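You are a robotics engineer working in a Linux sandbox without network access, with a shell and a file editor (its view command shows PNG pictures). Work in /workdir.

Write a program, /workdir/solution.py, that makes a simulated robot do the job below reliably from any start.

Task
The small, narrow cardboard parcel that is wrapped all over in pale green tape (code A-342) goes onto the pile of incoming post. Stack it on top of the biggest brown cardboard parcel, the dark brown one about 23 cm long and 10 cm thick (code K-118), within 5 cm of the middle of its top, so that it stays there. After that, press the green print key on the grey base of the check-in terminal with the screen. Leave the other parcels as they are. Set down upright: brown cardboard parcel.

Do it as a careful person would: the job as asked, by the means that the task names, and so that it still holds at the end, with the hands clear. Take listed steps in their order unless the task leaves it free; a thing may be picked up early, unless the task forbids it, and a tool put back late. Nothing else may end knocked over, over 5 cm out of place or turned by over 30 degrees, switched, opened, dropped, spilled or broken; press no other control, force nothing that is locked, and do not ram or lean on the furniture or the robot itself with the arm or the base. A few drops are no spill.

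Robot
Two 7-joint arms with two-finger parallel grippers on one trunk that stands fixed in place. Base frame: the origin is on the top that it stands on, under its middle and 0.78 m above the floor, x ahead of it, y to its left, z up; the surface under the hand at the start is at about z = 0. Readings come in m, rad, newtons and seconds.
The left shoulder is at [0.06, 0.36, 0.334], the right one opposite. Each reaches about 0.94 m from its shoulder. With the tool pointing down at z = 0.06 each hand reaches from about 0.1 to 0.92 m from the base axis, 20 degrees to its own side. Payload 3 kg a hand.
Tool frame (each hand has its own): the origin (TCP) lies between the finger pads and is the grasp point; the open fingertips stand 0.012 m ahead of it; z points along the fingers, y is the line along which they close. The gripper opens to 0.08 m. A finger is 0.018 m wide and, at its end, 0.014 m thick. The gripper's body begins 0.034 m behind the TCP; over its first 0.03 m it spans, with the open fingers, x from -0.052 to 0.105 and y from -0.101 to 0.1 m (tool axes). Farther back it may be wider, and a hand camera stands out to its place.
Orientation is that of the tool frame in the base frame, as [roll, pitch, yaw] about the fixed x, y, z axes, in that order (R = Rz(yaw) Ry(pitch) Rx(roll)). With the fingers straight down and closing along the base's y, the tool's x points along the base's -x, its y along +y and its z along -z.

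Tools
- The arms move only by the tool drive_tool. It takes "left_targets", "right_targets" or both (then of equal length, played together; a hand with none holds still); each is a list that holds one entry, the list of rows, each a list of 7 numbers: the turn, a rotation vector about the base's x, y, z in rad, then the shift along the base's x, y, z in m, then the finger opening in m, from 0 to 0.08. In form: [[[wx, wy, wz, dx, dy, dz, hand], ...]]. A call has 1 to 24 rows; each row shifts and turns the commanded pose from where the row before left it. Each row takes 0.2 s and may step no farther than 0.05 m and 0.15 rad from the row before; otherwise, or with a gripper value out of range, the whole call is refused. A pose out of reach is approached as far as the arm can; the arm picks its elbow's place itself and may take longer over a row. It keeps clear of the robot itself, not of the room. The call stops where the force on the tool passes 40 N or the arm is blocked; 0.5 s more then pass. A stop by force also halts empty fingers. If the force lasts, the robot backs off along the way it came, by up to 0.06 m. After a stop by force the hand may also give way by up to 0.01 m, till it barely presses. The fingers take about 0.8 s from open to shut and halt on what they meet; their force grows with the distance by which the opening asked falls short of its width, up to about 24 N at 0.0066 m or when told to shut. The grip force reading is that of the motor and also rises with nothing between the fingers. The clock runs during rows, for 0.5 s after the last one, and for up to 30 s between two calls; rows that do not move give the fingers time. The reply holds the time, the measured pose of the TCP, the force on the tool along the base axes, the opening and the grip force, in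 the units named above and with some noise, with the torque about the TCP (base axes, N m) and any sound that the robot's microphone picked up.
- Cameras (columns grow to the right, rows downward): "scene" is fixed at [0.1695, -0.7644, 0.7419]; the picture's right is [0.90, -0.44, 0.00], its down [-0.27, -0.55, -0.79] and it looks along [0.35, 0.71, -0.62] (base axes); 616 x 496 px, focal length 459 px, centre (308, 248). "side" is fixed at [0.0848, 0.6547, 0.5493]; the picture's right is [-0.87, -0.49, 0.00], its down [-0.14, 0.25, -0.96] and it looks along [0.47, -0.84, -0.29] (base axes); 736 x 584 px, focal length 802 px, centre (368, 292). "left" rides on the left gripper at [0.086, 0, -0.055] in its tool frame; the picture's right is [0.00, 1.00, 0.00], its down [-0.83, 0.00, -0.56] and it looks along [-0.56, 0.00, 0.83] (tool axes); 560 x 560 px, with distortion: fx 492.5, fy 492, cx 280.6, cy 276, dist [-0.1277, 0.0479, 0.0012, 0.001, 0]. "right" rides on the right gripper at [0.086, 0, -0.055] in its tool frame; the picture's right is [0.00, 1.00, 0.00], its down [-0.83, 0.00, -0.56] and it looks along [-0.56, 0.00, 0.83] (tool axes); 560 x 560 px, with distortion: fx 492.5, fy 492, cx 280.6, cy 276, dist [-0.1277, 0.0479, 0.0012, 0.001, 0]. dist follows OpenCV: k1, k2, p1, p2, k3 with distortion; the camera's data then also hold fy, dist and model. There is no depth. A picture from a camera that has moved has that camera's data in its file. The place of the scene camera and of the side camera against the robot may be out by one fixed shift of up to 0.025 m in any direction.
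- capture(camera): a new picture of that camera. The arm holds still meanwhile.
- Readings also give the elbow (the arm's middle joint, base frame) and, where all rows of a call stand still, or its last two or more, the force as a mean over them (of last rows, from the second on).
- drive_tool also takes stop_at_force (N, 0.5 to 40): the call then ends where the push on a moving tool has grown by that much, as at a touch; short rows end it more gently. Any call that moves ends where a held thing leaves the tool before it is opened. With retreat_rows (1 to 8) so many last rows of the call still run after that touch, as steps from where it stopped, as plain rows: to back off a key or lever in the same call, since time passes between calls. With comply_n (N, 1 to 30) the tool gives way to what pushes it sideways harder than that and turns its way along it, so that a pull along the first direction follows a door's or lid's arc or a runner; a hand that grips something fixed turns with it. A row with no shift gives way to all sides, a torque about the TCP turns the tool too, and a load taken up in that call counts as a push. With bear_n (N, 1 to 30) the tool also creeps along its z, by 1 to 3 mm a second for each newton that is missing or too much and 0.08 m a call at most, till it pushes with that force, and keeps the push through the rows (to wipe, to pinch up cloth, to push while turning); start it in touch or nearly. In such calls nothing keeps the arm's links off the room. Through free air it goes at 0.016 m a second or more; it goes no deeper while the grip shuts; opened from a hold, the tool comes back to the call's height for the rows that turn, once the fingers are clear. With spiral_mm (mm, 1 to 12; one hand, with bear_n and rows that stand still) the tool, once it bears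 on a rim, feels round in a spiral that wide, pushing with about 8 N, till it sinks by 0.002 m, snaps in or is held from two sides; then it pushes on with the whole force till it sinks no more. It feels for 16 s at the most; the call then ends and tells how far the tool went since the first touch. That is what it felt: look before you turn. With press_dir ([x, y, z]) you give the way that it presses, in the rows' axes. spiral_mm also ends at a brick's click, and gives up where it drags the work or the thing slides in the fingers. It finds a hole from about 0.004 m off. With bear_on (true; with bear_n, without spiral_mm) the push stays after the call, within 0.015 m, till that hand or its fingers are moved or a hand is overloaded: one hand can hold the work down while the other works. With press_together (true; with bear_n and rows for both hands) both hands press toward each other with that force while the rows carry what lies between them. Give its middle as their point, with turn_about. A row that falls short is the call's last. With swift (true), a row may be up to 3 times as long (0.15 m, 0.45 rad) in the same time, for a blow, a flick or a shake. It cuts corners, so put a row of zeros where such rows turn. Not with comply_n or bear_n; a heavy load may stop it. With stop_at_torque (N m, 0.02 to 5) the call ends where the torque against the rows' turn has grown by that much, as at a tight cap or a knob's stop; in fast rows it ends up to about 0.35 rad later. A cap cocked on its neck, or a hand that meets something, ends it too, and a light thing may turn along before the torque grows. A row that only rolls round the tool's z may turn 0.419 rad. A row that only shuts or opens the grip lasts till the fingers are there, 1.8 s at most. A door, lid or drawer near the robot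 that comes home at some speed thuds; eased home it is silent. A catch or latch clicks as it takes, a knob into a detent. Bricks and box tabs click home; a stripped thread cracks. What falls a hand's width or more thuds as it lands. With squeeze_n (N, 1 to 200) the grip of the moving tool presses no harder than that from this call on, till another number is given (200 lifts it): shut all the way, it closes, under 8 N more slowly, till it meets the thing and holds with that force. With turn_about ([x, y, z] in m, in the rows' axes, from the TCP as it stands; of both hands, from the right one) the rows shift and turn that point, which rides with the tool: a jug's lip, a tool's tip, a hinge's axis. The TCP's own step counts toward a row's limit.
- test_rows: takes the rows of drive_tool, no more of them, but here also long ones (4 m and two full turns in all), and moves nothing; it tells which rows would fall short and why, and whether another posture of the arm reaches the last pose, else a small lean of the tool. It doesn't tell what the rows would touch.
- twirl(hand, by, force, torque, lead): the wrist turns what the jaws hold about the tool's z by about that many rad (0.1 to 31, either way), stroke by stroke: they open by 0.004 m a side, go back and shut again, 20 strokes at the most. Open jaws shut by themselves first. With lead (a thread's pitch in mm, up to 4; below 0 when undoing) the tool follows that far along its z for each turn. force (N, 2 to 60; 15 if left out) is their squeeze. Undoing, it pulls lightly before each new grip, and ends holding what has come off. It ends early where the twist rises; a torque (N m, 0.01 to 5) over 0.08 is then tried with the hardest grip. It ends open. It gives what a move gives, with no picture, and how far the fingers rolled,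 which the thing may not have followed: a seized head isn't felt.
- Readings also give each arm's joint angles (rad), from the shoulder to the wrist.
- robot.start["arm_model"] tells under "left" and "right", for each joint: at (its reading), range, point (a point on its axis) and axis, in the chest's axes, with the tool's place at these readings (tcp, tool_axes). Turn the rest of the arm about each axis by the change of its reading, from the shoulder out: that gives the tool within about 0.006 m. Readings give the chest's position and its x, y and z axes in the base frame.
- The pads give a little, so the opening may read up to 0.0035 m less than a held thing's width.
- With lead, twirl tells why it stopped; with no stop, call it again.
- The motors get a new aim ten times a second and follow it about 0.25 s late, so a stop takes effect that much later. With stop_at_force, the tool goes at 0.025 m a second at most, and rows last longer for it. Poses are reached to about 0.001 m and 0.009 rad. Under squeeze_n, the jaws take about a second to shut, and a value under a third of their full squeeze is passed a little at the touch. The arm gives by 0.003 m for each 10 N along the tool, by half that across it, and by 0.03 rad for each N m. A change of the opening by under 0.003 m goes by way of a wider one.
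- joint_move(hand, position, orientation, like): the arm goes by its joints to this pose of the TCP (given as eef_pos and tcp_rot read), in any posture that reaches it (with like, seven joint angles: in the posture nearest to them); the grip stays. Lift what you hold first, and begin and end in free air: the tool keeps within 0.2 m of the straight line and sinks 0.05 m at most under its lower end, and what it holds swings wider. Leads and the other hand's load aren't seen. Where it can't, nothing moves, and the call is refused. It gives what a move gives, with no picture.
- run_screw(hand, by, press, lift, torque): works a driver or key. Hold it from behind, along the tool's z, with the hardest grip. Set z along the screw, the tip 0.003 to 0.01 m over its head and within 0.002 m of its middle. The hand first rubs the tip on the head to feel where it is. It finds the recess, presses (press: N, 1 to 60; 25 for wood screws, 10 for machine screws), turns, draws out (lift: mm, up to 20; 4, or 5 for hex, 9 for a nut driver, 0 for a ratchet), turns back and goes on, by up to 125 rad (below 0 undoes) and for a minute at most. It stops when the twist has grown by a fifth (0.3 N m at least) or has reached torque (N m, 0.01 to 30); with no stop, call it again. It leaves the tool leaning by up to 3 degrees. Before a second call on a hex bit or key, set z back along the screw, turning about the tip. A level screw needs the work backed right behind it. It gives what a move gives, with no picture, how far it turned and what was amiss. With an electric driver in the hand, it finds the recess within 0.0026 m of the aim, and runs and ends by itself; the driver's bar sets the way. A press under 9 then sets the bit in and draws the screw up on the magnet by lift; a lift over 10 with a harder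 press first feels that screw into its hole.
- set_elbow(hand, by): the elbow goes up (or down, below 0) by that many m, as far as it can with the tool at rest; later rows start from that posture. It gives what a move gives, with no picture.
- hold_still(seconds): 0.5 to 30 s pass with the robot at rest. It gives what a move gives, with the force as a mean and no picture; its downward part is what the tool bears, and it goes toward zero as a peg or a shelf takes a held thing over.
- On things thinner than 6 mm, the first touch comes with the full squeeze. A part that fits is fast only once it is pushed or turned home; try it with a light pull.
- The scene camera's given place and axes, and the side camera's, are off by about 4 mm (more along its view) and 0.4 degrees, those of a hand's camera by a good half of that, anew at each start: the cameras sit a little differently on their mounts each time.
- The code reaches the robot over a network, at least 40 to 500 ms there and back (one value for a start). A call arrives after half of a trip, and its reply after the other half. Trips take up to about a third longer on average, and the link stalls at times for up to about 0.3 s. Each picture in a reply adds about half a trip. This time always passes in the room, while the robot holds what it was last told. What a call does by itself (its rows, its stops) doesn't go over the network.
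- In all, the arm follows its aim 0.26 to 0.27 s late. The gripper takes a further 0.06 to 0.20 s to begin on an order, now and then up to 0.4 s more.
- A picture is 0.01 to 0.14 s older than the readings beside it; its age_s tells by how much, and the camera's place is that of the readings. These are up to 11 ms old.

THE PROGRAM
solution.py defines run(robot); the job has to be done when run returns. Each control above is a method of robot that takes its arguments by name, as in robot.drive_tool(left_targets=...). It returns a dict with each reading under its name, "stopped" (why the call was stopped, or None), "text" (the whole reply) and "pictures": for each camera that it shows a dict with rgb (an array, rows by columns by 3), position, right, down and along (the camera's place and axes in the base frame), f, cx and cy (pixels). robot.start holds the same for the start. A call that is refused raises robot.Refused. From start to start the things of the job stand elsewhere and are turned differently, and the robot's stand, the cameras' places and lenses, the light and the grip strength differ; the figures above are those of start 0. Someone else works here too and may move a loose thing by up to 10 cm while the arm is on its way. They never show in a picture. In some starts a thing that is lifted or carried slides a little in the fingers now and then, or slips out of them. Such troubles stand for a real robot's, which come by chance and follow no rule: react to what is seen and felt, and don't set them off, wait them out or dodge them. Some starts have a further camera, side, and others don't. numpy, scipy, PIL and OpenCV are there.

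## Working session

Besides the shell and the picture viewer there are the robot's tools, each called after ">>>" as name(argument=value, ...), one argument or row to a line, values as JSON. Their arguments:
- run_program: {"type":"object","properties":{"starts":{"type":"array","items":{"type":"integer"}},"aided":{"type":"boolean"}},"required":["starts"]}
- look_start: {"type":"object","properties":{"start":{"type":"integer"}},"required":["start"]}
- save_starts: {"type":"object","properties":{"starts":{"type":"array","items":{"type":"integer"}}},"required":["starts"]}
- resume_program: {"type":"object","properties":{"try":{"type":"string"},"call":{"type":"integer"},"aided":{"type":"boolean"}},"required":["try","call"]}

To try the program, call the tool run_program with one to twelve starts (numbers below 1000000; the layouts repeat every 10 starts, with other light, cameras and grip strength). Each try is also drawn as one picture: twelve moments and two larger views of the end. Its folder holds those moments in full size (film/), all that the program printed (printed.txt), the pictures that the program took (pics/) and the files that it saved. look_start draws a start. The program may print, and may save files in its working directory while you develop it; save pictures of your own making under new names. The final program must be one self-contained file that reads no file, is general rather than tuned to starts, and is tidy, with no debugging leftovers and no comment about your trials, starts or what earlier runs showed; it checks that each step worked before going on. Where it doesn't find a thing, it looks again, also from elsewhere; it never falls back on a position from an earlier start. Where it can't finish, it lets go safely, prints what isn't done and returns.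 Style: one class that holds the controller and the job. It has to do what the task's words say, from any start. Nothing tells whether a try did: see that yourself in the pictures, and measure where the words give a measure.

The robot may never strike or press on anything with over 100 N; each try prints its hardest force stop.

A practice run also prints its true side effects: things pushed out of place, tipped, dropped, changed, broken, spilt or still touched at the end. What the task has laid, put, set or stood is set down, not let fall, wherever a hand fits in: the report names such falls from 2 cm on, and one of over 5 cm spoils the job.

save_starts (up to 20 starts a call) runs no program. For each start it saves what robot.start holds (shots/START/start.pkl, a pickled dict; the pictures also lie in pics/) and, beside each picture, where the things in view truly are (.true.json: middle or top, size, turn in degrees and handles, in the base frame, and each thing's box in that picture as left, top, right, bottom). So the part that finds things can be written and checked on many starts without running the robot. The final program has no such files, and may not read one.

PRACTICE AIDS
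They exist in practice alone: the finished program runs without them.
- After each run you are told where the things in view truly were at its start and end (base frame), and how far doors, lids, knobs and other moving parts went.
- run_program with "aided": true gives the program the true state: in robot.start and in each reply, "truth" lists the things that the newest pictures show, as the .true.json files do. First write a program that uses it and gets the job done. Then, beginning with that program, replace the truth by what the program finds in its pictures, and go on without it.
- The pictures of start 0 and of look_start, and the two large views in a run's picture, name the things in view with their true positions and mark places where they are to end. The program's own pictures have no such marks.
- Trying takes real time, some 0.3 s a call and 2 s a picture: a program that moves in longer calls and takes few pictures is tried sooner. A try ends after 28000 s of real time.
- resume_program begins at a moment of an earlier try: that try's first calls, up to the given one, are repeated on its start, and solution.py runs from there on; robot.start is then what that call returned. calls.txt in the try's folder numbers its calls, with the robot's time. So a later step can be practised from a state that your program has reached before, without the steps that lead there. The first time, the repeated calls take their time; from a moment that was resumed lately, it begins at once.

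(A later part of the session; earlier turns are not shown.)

View /workdir/dev/m_scene0.png

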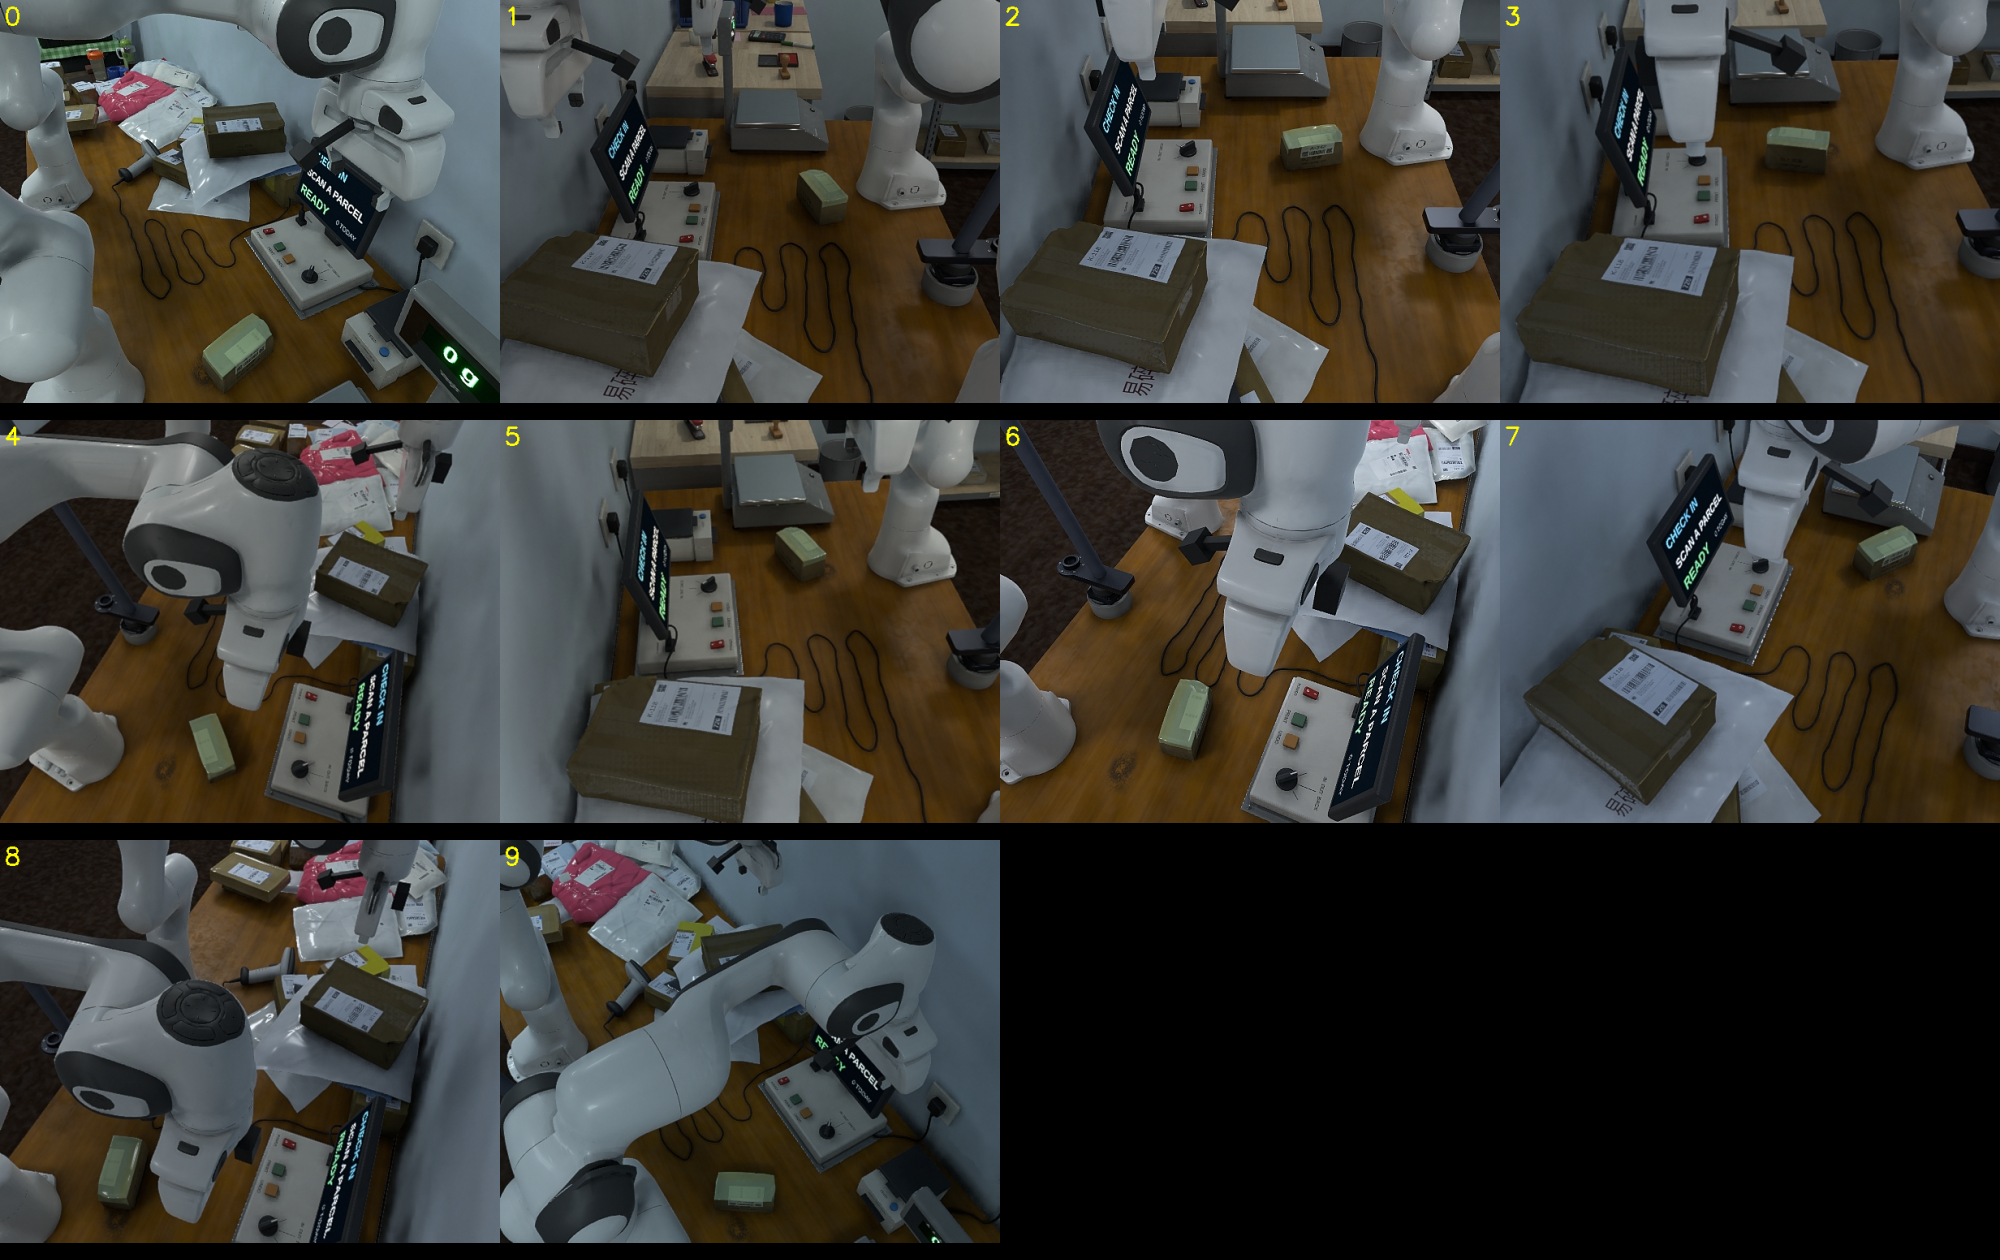

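View /workdir/dev/m_scene1.png

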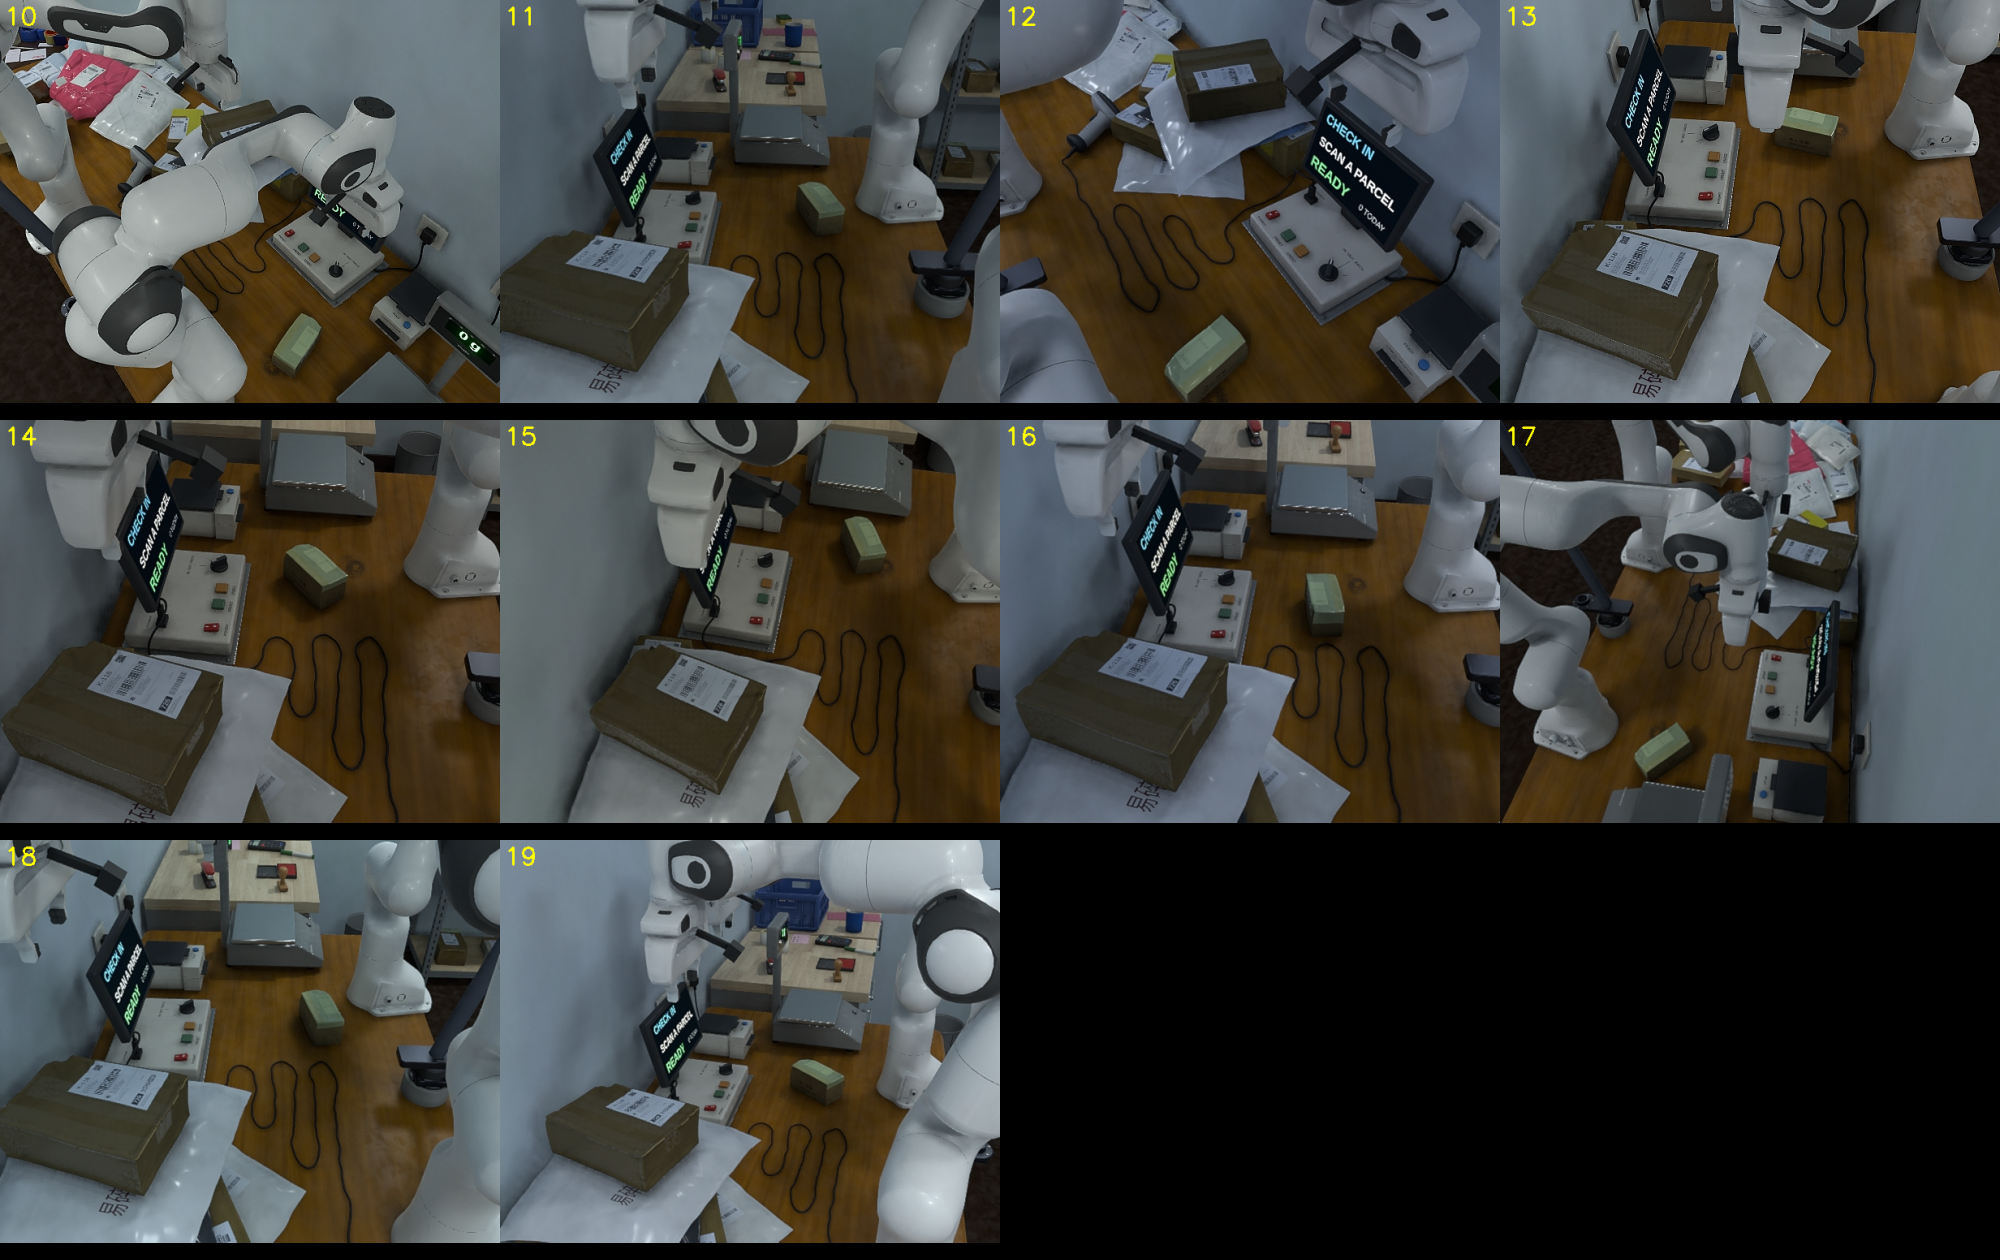

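View /workdir/dev/m_left0.png

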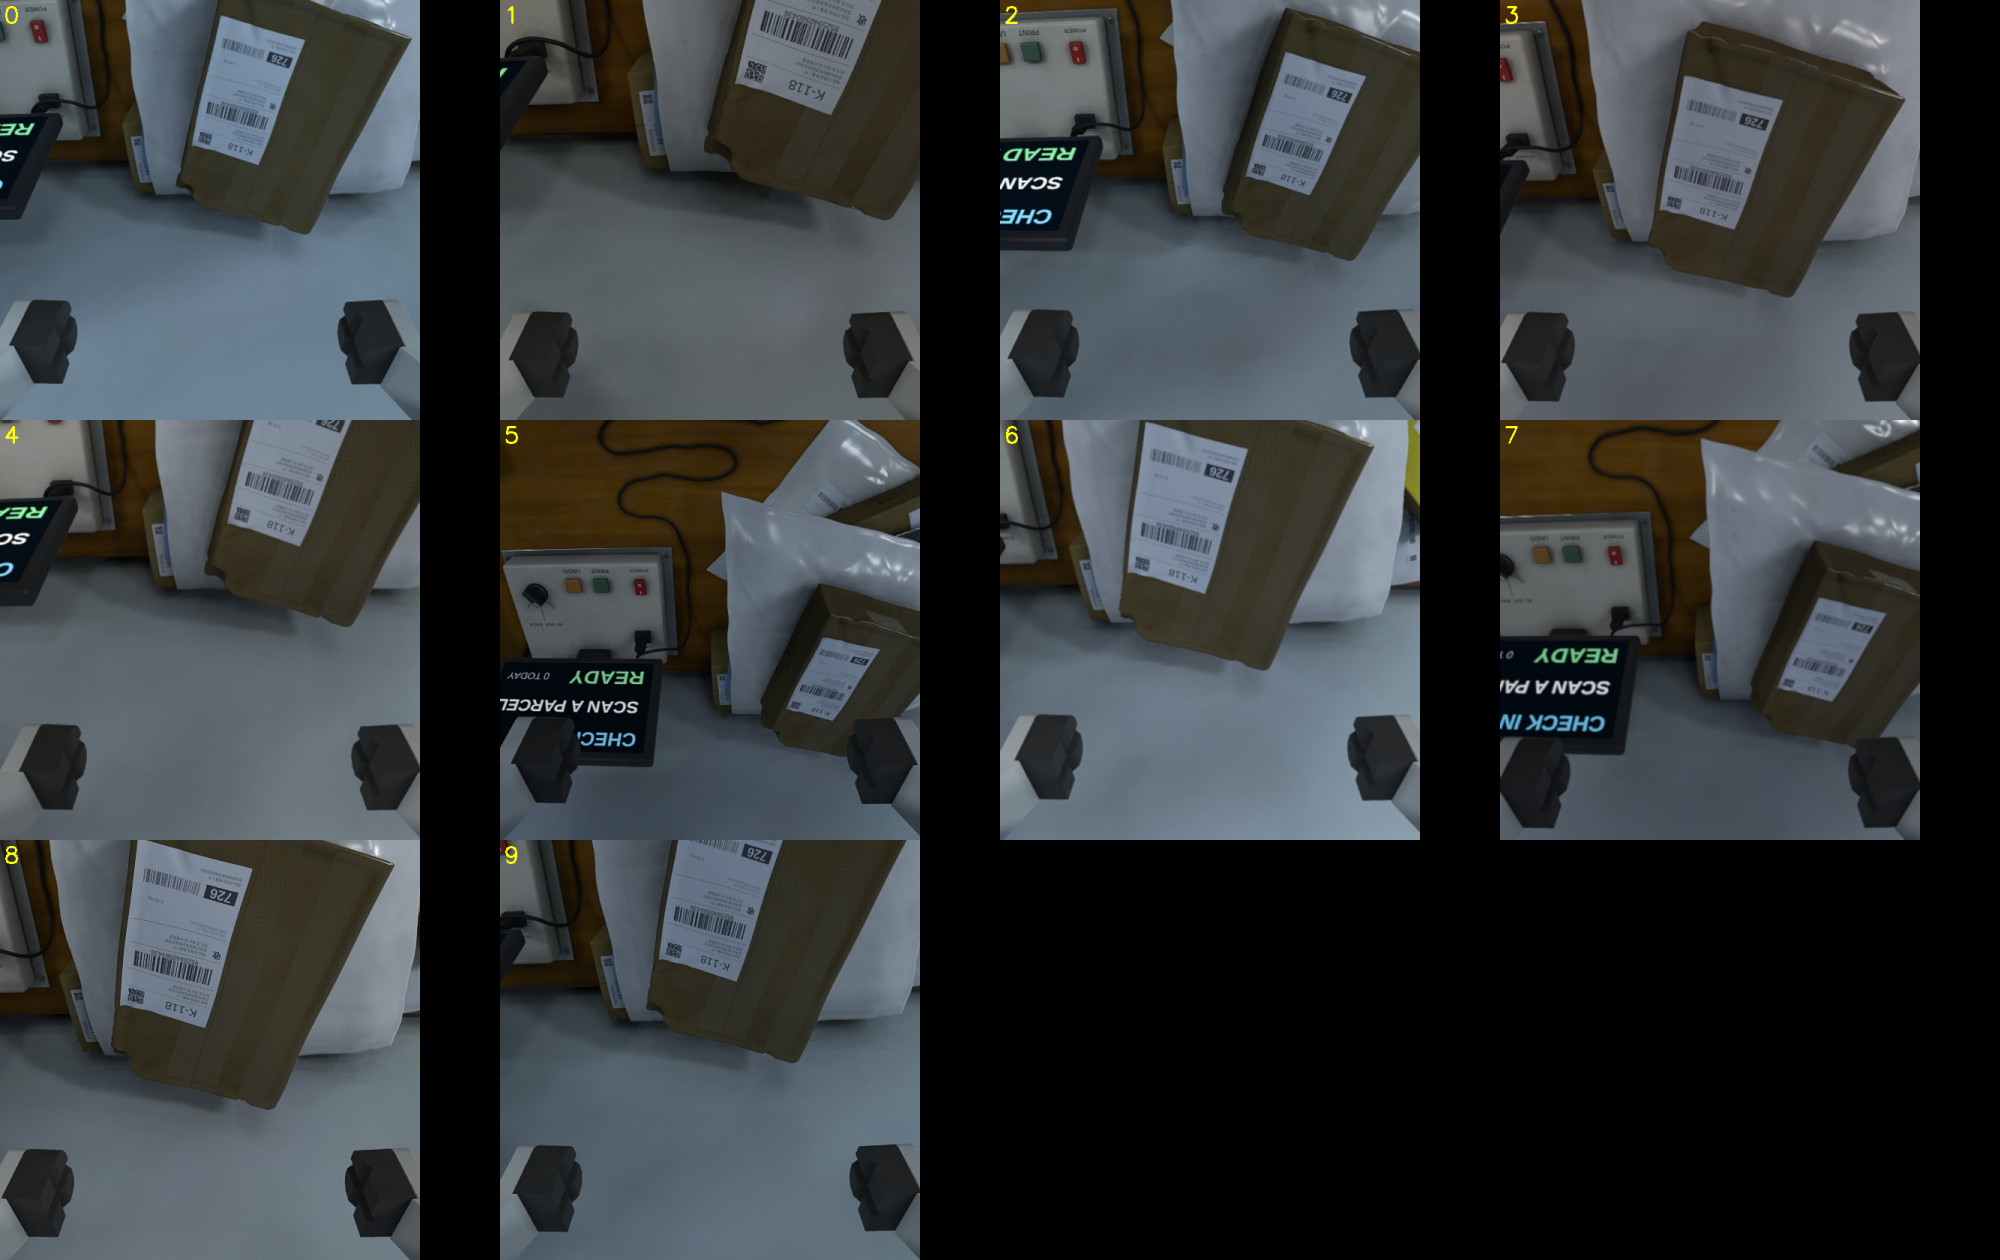

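View /workdir/dev/m_right0.png

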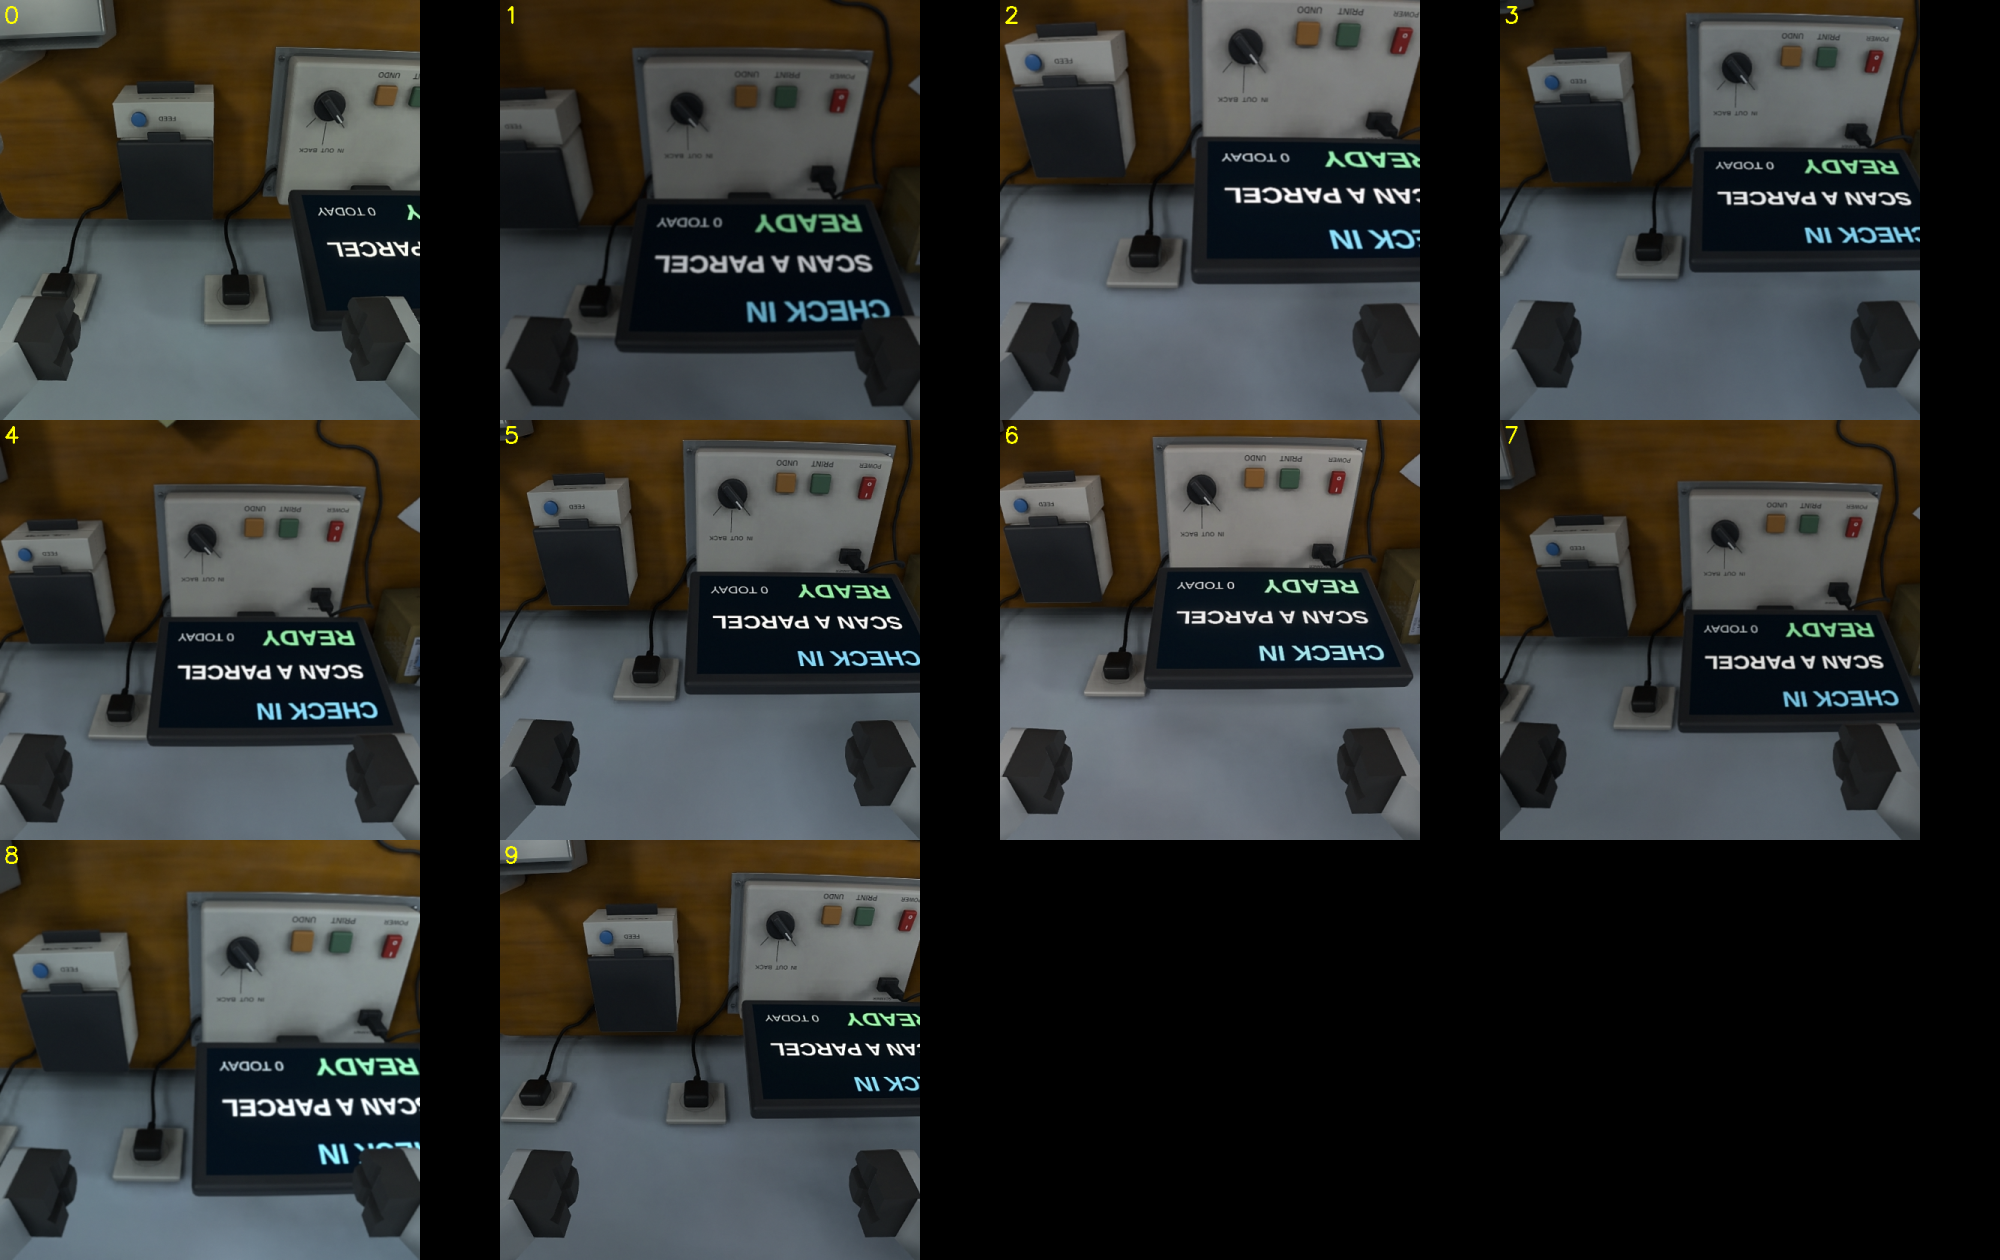

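View /workdir/dev/m_side0.png

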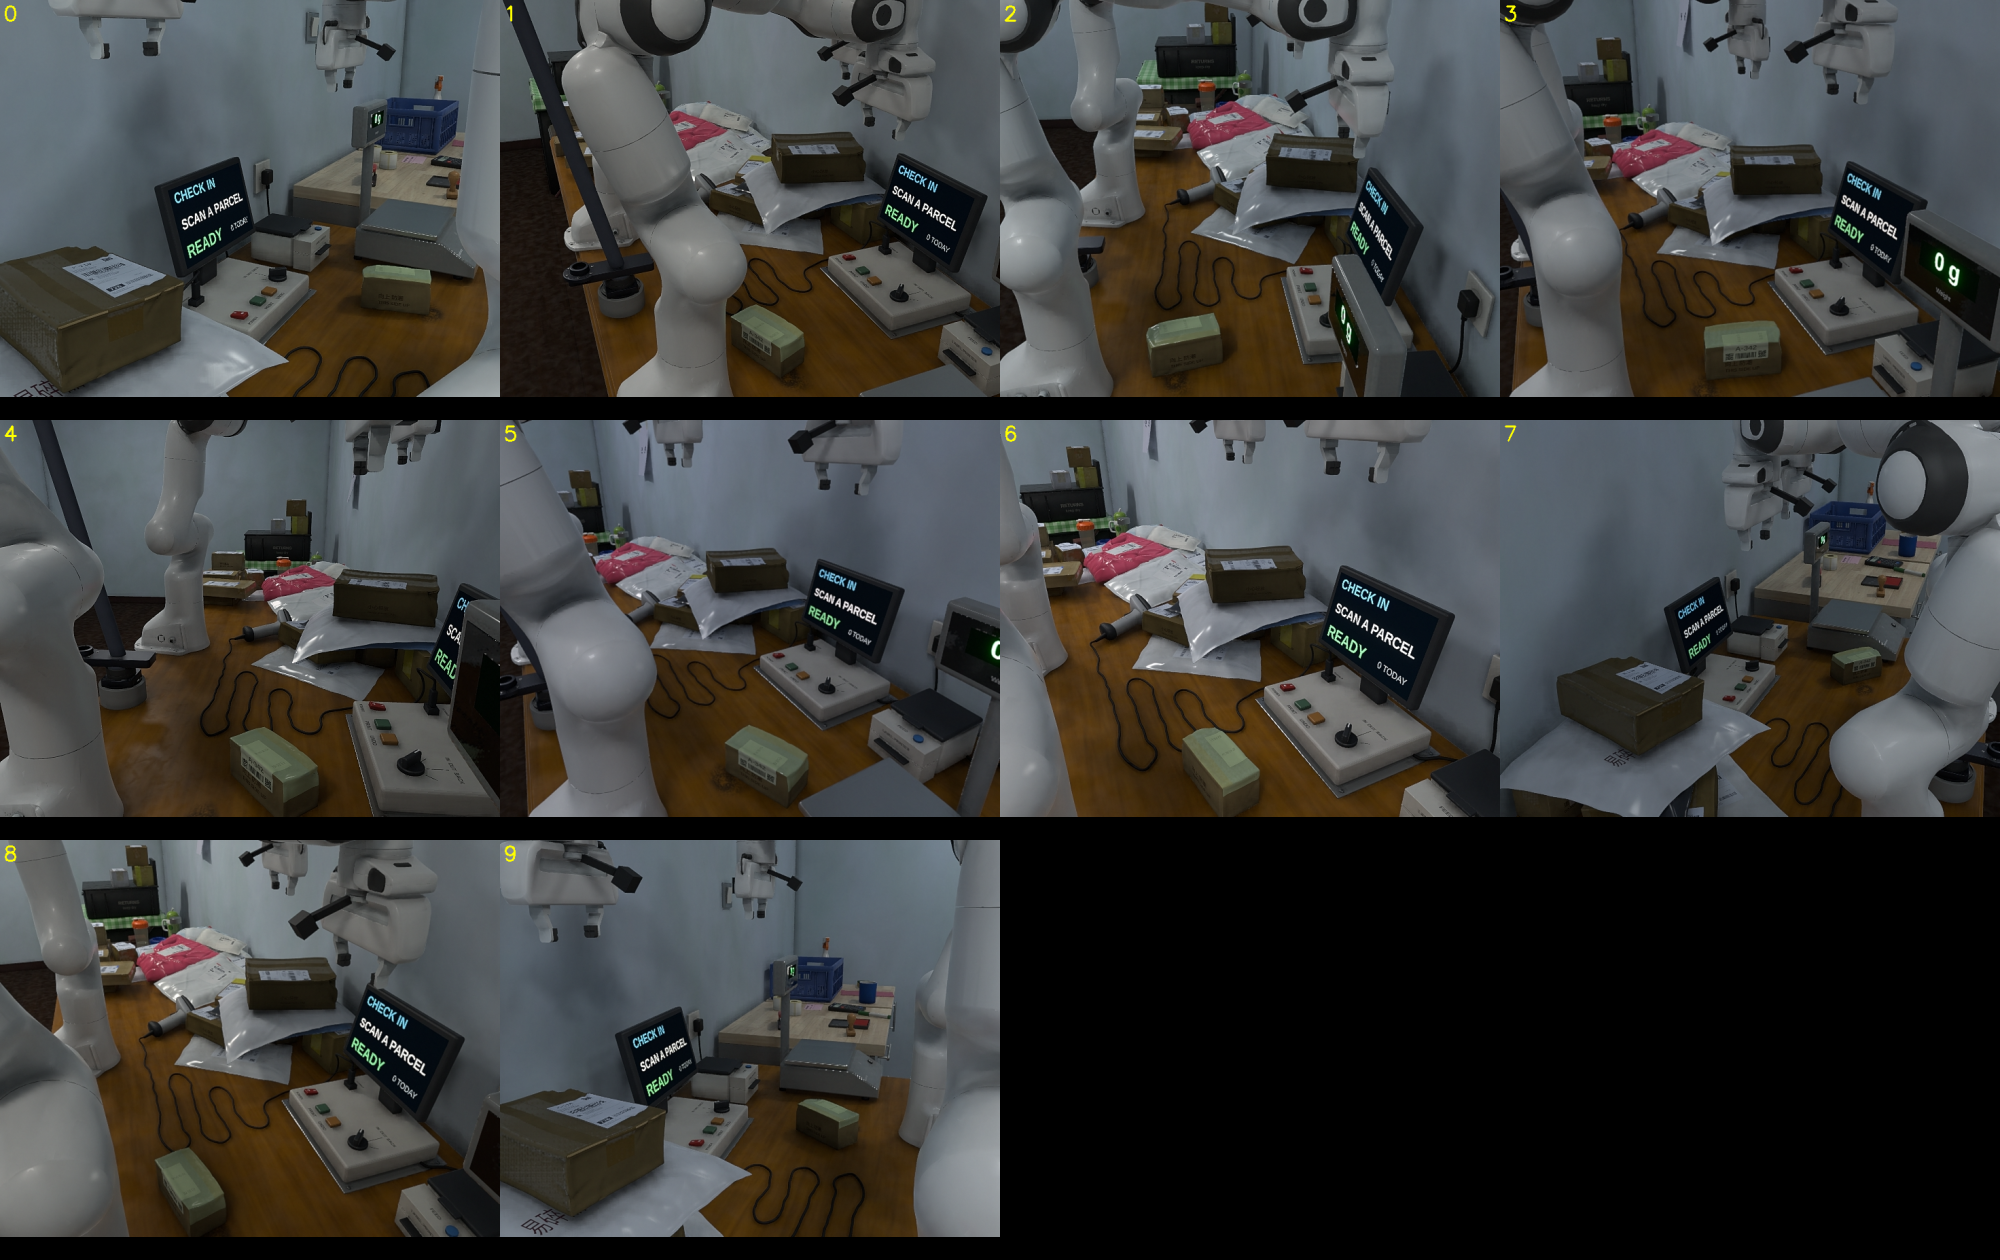

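```bash
cd /workdir; cat > dev/kin.py <<'E'
import numpy as np, pickle
from scipy.spatial.transform import Rotation as Rot
from scipy.optimize import least_squares
def rodr(a,t):
    K=np.array([[0,-a[2],a[1]],[a[2],0,-a[0]],[-a[1],a[0],0]]); return np.eye(3)+np.sin(t)*K+(1-np.cos(t))*K@K
class Arm:
    def __init__(s,st,side):
        m=st['arm_model'][side]; c=np.array(st['chest position'])
        s.at=np.array(m['at']); s.lo,s.hi=np.array(m['range']).T
        s.pt=np.array(m['point'])+c; s.ax=np.array(m['axis']); s.ax/=np.linalg.norm(s.ax,axis=1)[:,None]
        s.tcp=np.array(m['tcp'])+c; s.R=np.array(m['tool_axes']).T
    def fk(s,q):
        R=np.eye(3); t=np.zeros(3); P=[];A=[]
        for i in range(7):
            P.append(R@s.pt[i]+t); A.append(R@s.ax[i])
            Ri=rodr(s.ax[i],q[i]-s.at[i]); t=t+R@(s.pt[i]-Ri@s.pt[i]); R=R@Ri
        return R@s.tcp+t,R@s.R,np.array(P),np.array(A)
    def ik(s,p,R,q0,margin=0.1,it=80):
        q=np.clip(q0,s.lo+margin,s.hi-margin)
        for k in range(it):
            x,M,P,A=s.fk(q)
            e=np.r_[p-x,0.3*Rot.from_matrix(R@M.T).as_rotvec()]
            if np.linalg.norm(e)<2e-4: break
            J=np.vstack([np.cross(A,x-P).T,0.3*A.T])
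            free=np.ones(7,bool)
            for _ in range(3):
                Jf=J*free
                dq=Jf.T@np.linalg.solve(Jf@Jf.T+4e-4*np.eye(6),e)
                bad=((q<=s.lo+margin+1e-6)&(dq<0))|((q>=s.hi-margin-1e-6)&(dq>0))
                if not bad.any(): break
                free&=~bad
            dq*=min(1,0.3/max(np.abs(dq).max(),1e-9))
            q=np.clip(q+dq,s.lo+margin,s.hi-margin)
        return q,np.linalg.norm(e)
def tool(head,lean=0):
    # head: direction the camera faces; lean>0: fingers point toward head
    return Rot.from_euler('z',head).as_matrix()@Rot.from_euler('y',-lean).as_matrix()@np.diag([-1.,1,-1])
if __name__=='__main__':
    st=pickle.load(open('shots/0/start.pkl','rb'))
    L,Rr=Arm(st,'left'),Arm(st,'right')
    lay=[(.32,-.404,-75,.177),(.234,-.271,-159,.227),(.26,-.291,102,.227),(.327,-.303,-102,.227),(.34,-.271,-141,.227),(.313,-.379,-157,.227),(.324,-.219,9,.227),(.285,-.417,138,.227),(.216,-.212,-166,.277),(.296,-.291,-124,.227)]
    for i,(x,y,yaw,by) in enumerate(lay):
        print('start',i)
        for nm,A in(('L',L),('R',Rr)):
            for fl in (0,180):
                h=(yaw+90+fl+180)%360-180
                out=[]
                for lean in(-30,-15,0,15,30):
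                    q,e=A.ik(np.array([x,y,.048]),tool(np.radians(h),np.radians(lean)),A.at)
                    out.append('%3d:%s'%(lean,'ok q4=%.2f q7=%5.2f'%(q[3],q[6]) if e<1e-3 else 'no %.3f          '%e))
                print('  ',nm,'%4d'%h,' '.join(out))
    for by in(.177,.227,.277):
        for lean in(0,15,25,30,40):
            print(by,lean,[round(Rr.ik(np.array([.607,by,z]),tool(np.arctan2(by+.36,.547),np.radians(lean)),Rr.at)[1],3) for z in(.29,.34)])
E
python3 dev/kin.py
```

```text
start 0
   L   15 -30:no 0.019           -15:no 0.008             0:no 0.003            15:no 0.003            30:no 0.006          
   L -165 -30:no 0.006           -15:no 0.003             0:no 0.003            15:no 0.008            30:no 0.020          
   R   15 -30:ok q4=2.79 q7=-0.09 -15:ok q4=2.94 q7= 0.03   0:ok q4=2.94 q7=-1.47  15:ok q4=2.82 q7=-2.72  30:ok q4=2.94 q7=-3.09
   R -165 -30:ok q4=2.91 q7=-0.15 -15:ok q4=2.94 q7= 1.01   0:ok q4=2.94 q7= 1.67  15:ok q4=2.85 q7= 1.98  30:ok q4=2.68 q7= 1.98
start 1
   L  -69 -30:ok q4=1.09 q7= 0.23 -15:ok q4=1.49 q7= 0.28   0:ok q4=1.76 q7= 0.36  15:ok q4=1.94 q7= 0.54  30:ok q4=2.03 q7= 0.80
   L  111 -30:no 0.002           -15:no 0.086             0:no 0.144            15:no 0.162            30:no 0.181          
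   R  -69 -30:no 0.041           -15:no 0.041             0:no 0.019            15:no 0.016            30:no 0.029          
   R  111 -30:no 0.029           -15:no 0.044             0:no 0.020            15:no 0.041            30:no 0.041          
start 2
   L -168 -30:ok q4=1.56 q7=-0.90 -15:ok q4=1.61 q7=-1.10   0:ok q4=1.63 q7=-1.38  15:ok q4=1.61 q7=-1.70  30:ok q4=1.54 q7=-1.99
   L   12 -30:ok q4=1.54 q7= 1.16 -15:ok q4=1.61 q7= 1.41   0:ok q4=1.64 q7= 1.71  15:ok q4=1.62 q7= 1.98  30:ok q4=1.62 q7= 1.96
   R -168 -30:no 0.049           -15:no 0.003             0:no 0.025            15:no 0.060            30:no 0.060          
   R   12 -30:ok q4=2.93 q7= 0.05 -15:no 0.009             0:no 0.016            15:no 0.003            30:no 0.049          
start 3
   L  -12 -30:ok q4=0.95 q7= 0.86 -15:ok q4=1.27 q7= 0.97   0:ok q4=1.46 q7= 1.17  15:ok q4=1.57 q7= 1.47  30:ok q4=1.61 q7= 1.84
   L  168 -30:no 0.074           -15:no 0.101             0:no 0.135            15:no 0.175            30:no 0.452          
   R  -12 -30:ok q4=2.76 q7= 0.14 -15:ok q4=2.93 q7= 0.19   0:ok q4=2.94 q7= 1.36  15:ok q4=2.87 q7=-1.14  30:ok q4=2.92 q7=-1.05
   R  168 -30:ok q4=2.94 q7=-0.26 -15:ok q4=2.93 q7=-1.13   0:ok q4=2.93 q7=-1.74  15:ok q4=2.92 q7=-3.08  30:ok q4=2.76 q7=-3.11
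start 4
   L  -51 -30:ok q4=0.64 q7= 0.30 -15:ok q4=1.28 q7= 0.37   0:ok q4=1.59 q7= 0.47  15:ok q4=1.79 q7= 0.68  30:ok q4=1.85 q7= 1.17
   L  129 -30:no 0.028           -15:no 0.104             0:no 0.190            15:no 0.213            30:no 0.232          
   R  -51 -30:ok q4=2.80 q7= 0.30 -15:ok q4=2.90 q7= 0.49   0:ok q4=2.92 q7= 1.94  15:ok q4=2.91 q7= 0.54  30:no 0.027          
   R  129 -30:ok q4=2.87 q7=-0.30 -15:ok q4=2.87 q7=-0.58   0:ok q4=2.94 q7=-2.63  15:ok q4=2.88 q7=-2.78  30:ok q4=2.78 q7=-2.94
start 5
   L  -67 -30:no 0.078           -15:no 0.028             0:ok q4=0.95 q7= 0.22  15:ok q4=1.32 q7= 0.34  30:ok q4=1.49 q7= 0.56
   L  113 -30:no 0.064           -15:no 0.166             0:no 0.176            15:no 0.209            30:no 0.237          
   R  -67 -30:ok q4=2.89 q7= 0.20 -15:ok q4=2.94 q7= 0.05   0:no 0.008            15:no 0.048            30:no 0.063          
   R  113 -30:ok q4=2.94 q7=-0.06 -15:no 0.002             0:no 0.008            15:ok q4=2.94 q7=-3.09  30:ok q4=2.87 q7=-3.03
start 6
   L   99 -30:ok q4=2.07 q7= 1.98 -15:ok q4=1.91 q7= 1.98   0:no 0.046            15:no 0.073            30:no 0.096          
   L  -81 -30:ok q4=1.26 q7=-0.04 -15:ok q4=1.60 q7=-0.02   0:ok q4=1.85 q7=-0.03  15:ok q4=2.03 q7=-0.08  30:ok q4=2.15 q7=-0.35
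   R   99 -30:ok q4=2.77 q7=-0.22 -15:ok q4=2.87 q7=-0.41   0:ok q4=2.94 q7=-1.84  15:ok q4=2.86 q7=-2.55  30:ok q4=2.85 q7=-2.83
   R  -81 -30:ok q4=2.85 q7= 0.31 -15:ok q4=2.88 q7= 0.67   0:ok q4=2.89 q7= 1.06  15:ok q4=2.92 q7= 1.81  30:ok q4=2.83 q7= 1.98
start 7
   L -132 -30:no 0.059           -15:no 0.031             0:no 0.005            15:ok q4=0.92 q7=-1.02  30:ok q4=1.10 q7=-1.26
   L   48 -30:ok q4=1.09 q7= 1.78 -15:ok q4=0.92 q7= 1.98   0:no 0.006            15:no 0.031            30:no 0.059          
   R -132 -30:ok q4=2.94 q7=-0.21 -15:no 0.015             0:no 0.013            15:no 0.010            30:ok q4=2.94 q7= 1.84
   R   48 -30:ok q4=2.94 q7=-0.14 -15:no 0.010             0:no 0.013            15:ok q4=2.94 q7=-2.99  30:ok q4=2.94 q7=-3.35
start 8
   L  -76 -30:ok q4=1.51 q7= 0.19 -15:ok q4=1.80 q7= 0.21   0:ok q4=2.02 q7= 0.27  15:ok q4=2.18 q7= 0.36  30:ok q4=2.30 q7= 0.08
   L  104 -30:ok q4=2.15 q7= 1.97 -15:no 0.043             0:no 0.109            15:no 0.113            30:no 0.130          
   R  -76 -30:no 0.040           -15:no 0.024             0:no 0.015            15:no 0.023            30:ok q4=2.91 q7= 1.58
   R  104 -30:ok q4=2.94 q7= 0.10 -15:no 0.023             0:no 0.022            15:no 0.024            30:no 0.040          
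start 9
   L  -34 -30:ok q4=0.91 q7= 0.61 -15:ok q4=1.33 q7= 0.69   0:ok q4=1.58 q7= 0.85  15:ok q4=1.73 q7= 1.15  30:ok q4=1.77 q7= 1.67
   L  146 -30:no 0.024           -15:no 0.072             0:no 0.125            15:no 0.295            30:no 0.310          
   R  -34 -30:ok q4=2.89 q7= 0.19 -15:ok q4=2.94 q7=-0.13   0:no 0.010            15:ok q4=2.94 q7=-0.35  30:ok q4=2.92 q7=-0.11
   R  146 -30:ok q4=2.94 q7= 0.11 -15:no 0.002             0:no 0.010            15:ok q4=2.94 q7=-3.27  30:ok q4=2.87 q7=-3.05
0.177 0 [np.float64(0.0), np.float64(0.0)]
0.177 15 [np.float64(0.0), np.float64(0.0)]
0.177 25 [np.float64(0.0), np.float64(0.0)]
0.177 30 [np.float64(0.0), np.float64(0.0)]
0.177 40 [np.float64(0.0), np.float64(0.0)]
0.227 0 [np.float64(0.012), np.float64(0.024)]
0.227 15 [np.float64(0.0), np.float64(0.0)]
0.227 25 [np.float64(0.0), np.float64(0.0)]
0.227 30 [np.float64(0.0), np.float64(0.0)]
0.227 40 [np.float64(0.0), np.float64(0.0)]
0.277 0 [np.float64(0.045), np.float64(0.054)]
0.277 15 [np.float64(0.0), np.float64(0.004)]
0.277 25 [np.float64(0.0), np.float64(0.0)]
0.277 30 [np.float64(0.0), np.float64(0.0)]
0.277 40 [np.float64(0.0), np.float64(0.0)]
```

```bash
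cd /workdir; cat > solution.py <<'E'
import numpy as np, pickle, time
from scipy.spatial.transform import Rotation as Rot
def tool(head,lean=0):
    return Rot.from_euler('z',head).as_matrix()@Rot.from_euler('y',-lean).as_matrix()@np.diag([-1.,1,-1])
class X:
    def __init__(s,r):
        s.r=r; s.now=r.start; s.grip={'left':.08,'right':.08}; s.shots=[]
    def pose(s,h):
        return np.array(s.now[h+'_eef_pos']),Rot.from_euler('xyz',s.now[h+'_tcp_rot']).as_matrix()
    def rows(s,h,p,R,step=.04,turn=.12):
        p0,R0=s.pose(h); w=Rot.from_matrix(R@R0.T).as_rotvec(); d=np.array(p)-p0
        n=int(max(1,np.ceil(np.linalg.norm(d)/step),np.ceil(np.linalg.norm(w)/turn)))
        return [[*map(float,w/n),*map(float,d/n),s.grip[h]]]*n
    def go(s,h,p,R,step=.04,**k):
        rows=s.rows(h,p,R,step)
        for i in range(0,len(rows),24):
            t=time.time()
            s.now=s.r.drive_tool(**{h+'_targets':[rows[i:i+24]]},**k)
            print('go',h,np.round(p,3),'->',s.now[h+'_eef_pos'],s.now[h+'_tcp_rot'],s.now['stopped'],list(s.now['pictures']),s.now['time_s'],s.now[h+'_joint angles'],s.now[h+'_wrist_force'],s.now[h+'_gripper_width'])
            if s.now['stopped']: print(s.now['text']); break
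    def cap(s,c,tag):
        r=s.r.capture(camera=c); s.shots.append((tag,r['pictures'][c],r.get('truth'))); return r
def run(robot):
    x=X(robot); st=robot.start
    tr=st['truth']; print(type(tr)); 
    th=tr['things'] if isinstance(tr,dict) else tr
    g=[t for t in th if t['name']=='cardboard parcel' and t['size'][0]<.07][0]
    b=[t for t in th if t['name']=='cardboard parcel' and t['size'][1]>.2][0]
    print(g,b)
    x.go('right',[.40,-.30,.47],tool(0,-.55))
    print(x.now['text'],list(x.now))
    r=x.cap('right','survey'); print(r['text'],list(r))
    x.go('left',[.45,.18,.5],tool(0,-.2)); x.cap('left','pile')
    x.go('left',[.45,.28,.5],tool(0,-.2)); x.cap('left','pile')
    t=robot.test_rows(left_targets=[[[0,0,0,0,-.6,-.2,.08],[0,0,0,0.3,-.3,0,.08]]]); print(t)
    x.go('right',[.33,-.78,.55],tool(-1.0,0)); x.cap('right','park')
    c=np.array(g['centre']); h=np.radians((g['yaw']+90+150)%180-150)
    x.go('left',[.35,0,.42],tool(h/2,0))
    x.go('left',[c[0],c[1]+.04,.25],tool(h,0)); x.cap('left','g'); x.cap('scene','s')
    x.go('left',[c[0],c[1],.17],tool(h,0)); x.cap('left','g')
    x.go('left',[c[0],c[1],.11],tool(h,0)); x.cap('left','g')
    x.go('left',[c[0],c[1],.045],tool(h,0),step=.015,stop_at_force=8); x.cap('left','g')
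    x.grip['left']=0
    x.now=robot.drive_tool(left_targets=[[[0,0,0,0,0,0,0]]]); print(x.now['text']); x.cap('left','held')
    x.go('left',[c[0],c[1],.2],tool(h,0),step=.025); x.cap('left','held')
    x.now=robot.hold_still(seconds=1); print(x.now['text'])
    x.go('left',[.35,-.1,.38],tool(h,0)); 
    B=np.array(b['centre'])
    x.go('left',[.45,B[1],.40],tool(-.26,0)); x.cap('left','held')
    x.go('left',[B[0],B[1],.33],tool(-.26,0)); x.cap('left','held')
    x.go('left',[B[0],B[1],.26],tool(-.26,0),step=.004,stop_at_force=3); x.cap('left','held'); x.cap('side','s')
    x.grip['left']=.08
    x.now=robot.drive_tool(left_targets=[[[0,0,0,0,0,0,.08]]]); print(x.now['text'])
    x.go('left',[B[0],B[1],.42],tool(-.26,0),step=.02)
    x.go('left',[.45,B[1],.50],tool(0,-.2)); x.cap('left','after')
    k=np.array([t for t in th if t['name']=='print key'][0]['centre'])
    x.go('right',[.42,-.3,.5],tool(0,0))
    x.go('right',[k[0]-.06,k[1],.25],tool(0,0)); x.cap('right','key')
    x.go('right',[k[0]-.02,k[1],.15],tool(0,0)); x.cap('right','key')
    x.grip['right']=0
    x.go('right',[k[0],k[1],.085],tool(0,0),step=.02); x.cap('right','key')
    x.go('right',[k[0],k[1],.05],tool(0,0),step=.002,stop_at_force=6); x.cap('right','key')
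    x.go('right',[k[0],k[1],.1],tool(0,0));x.go('right',[k[0]-.1,k[1],.35],tool(0,0)); x.cap('right','key'); x.cap('scene','s')
    pickle.dump(x.shots,open('shots.pkl','wb'))
E
```

```text
(no output)
```

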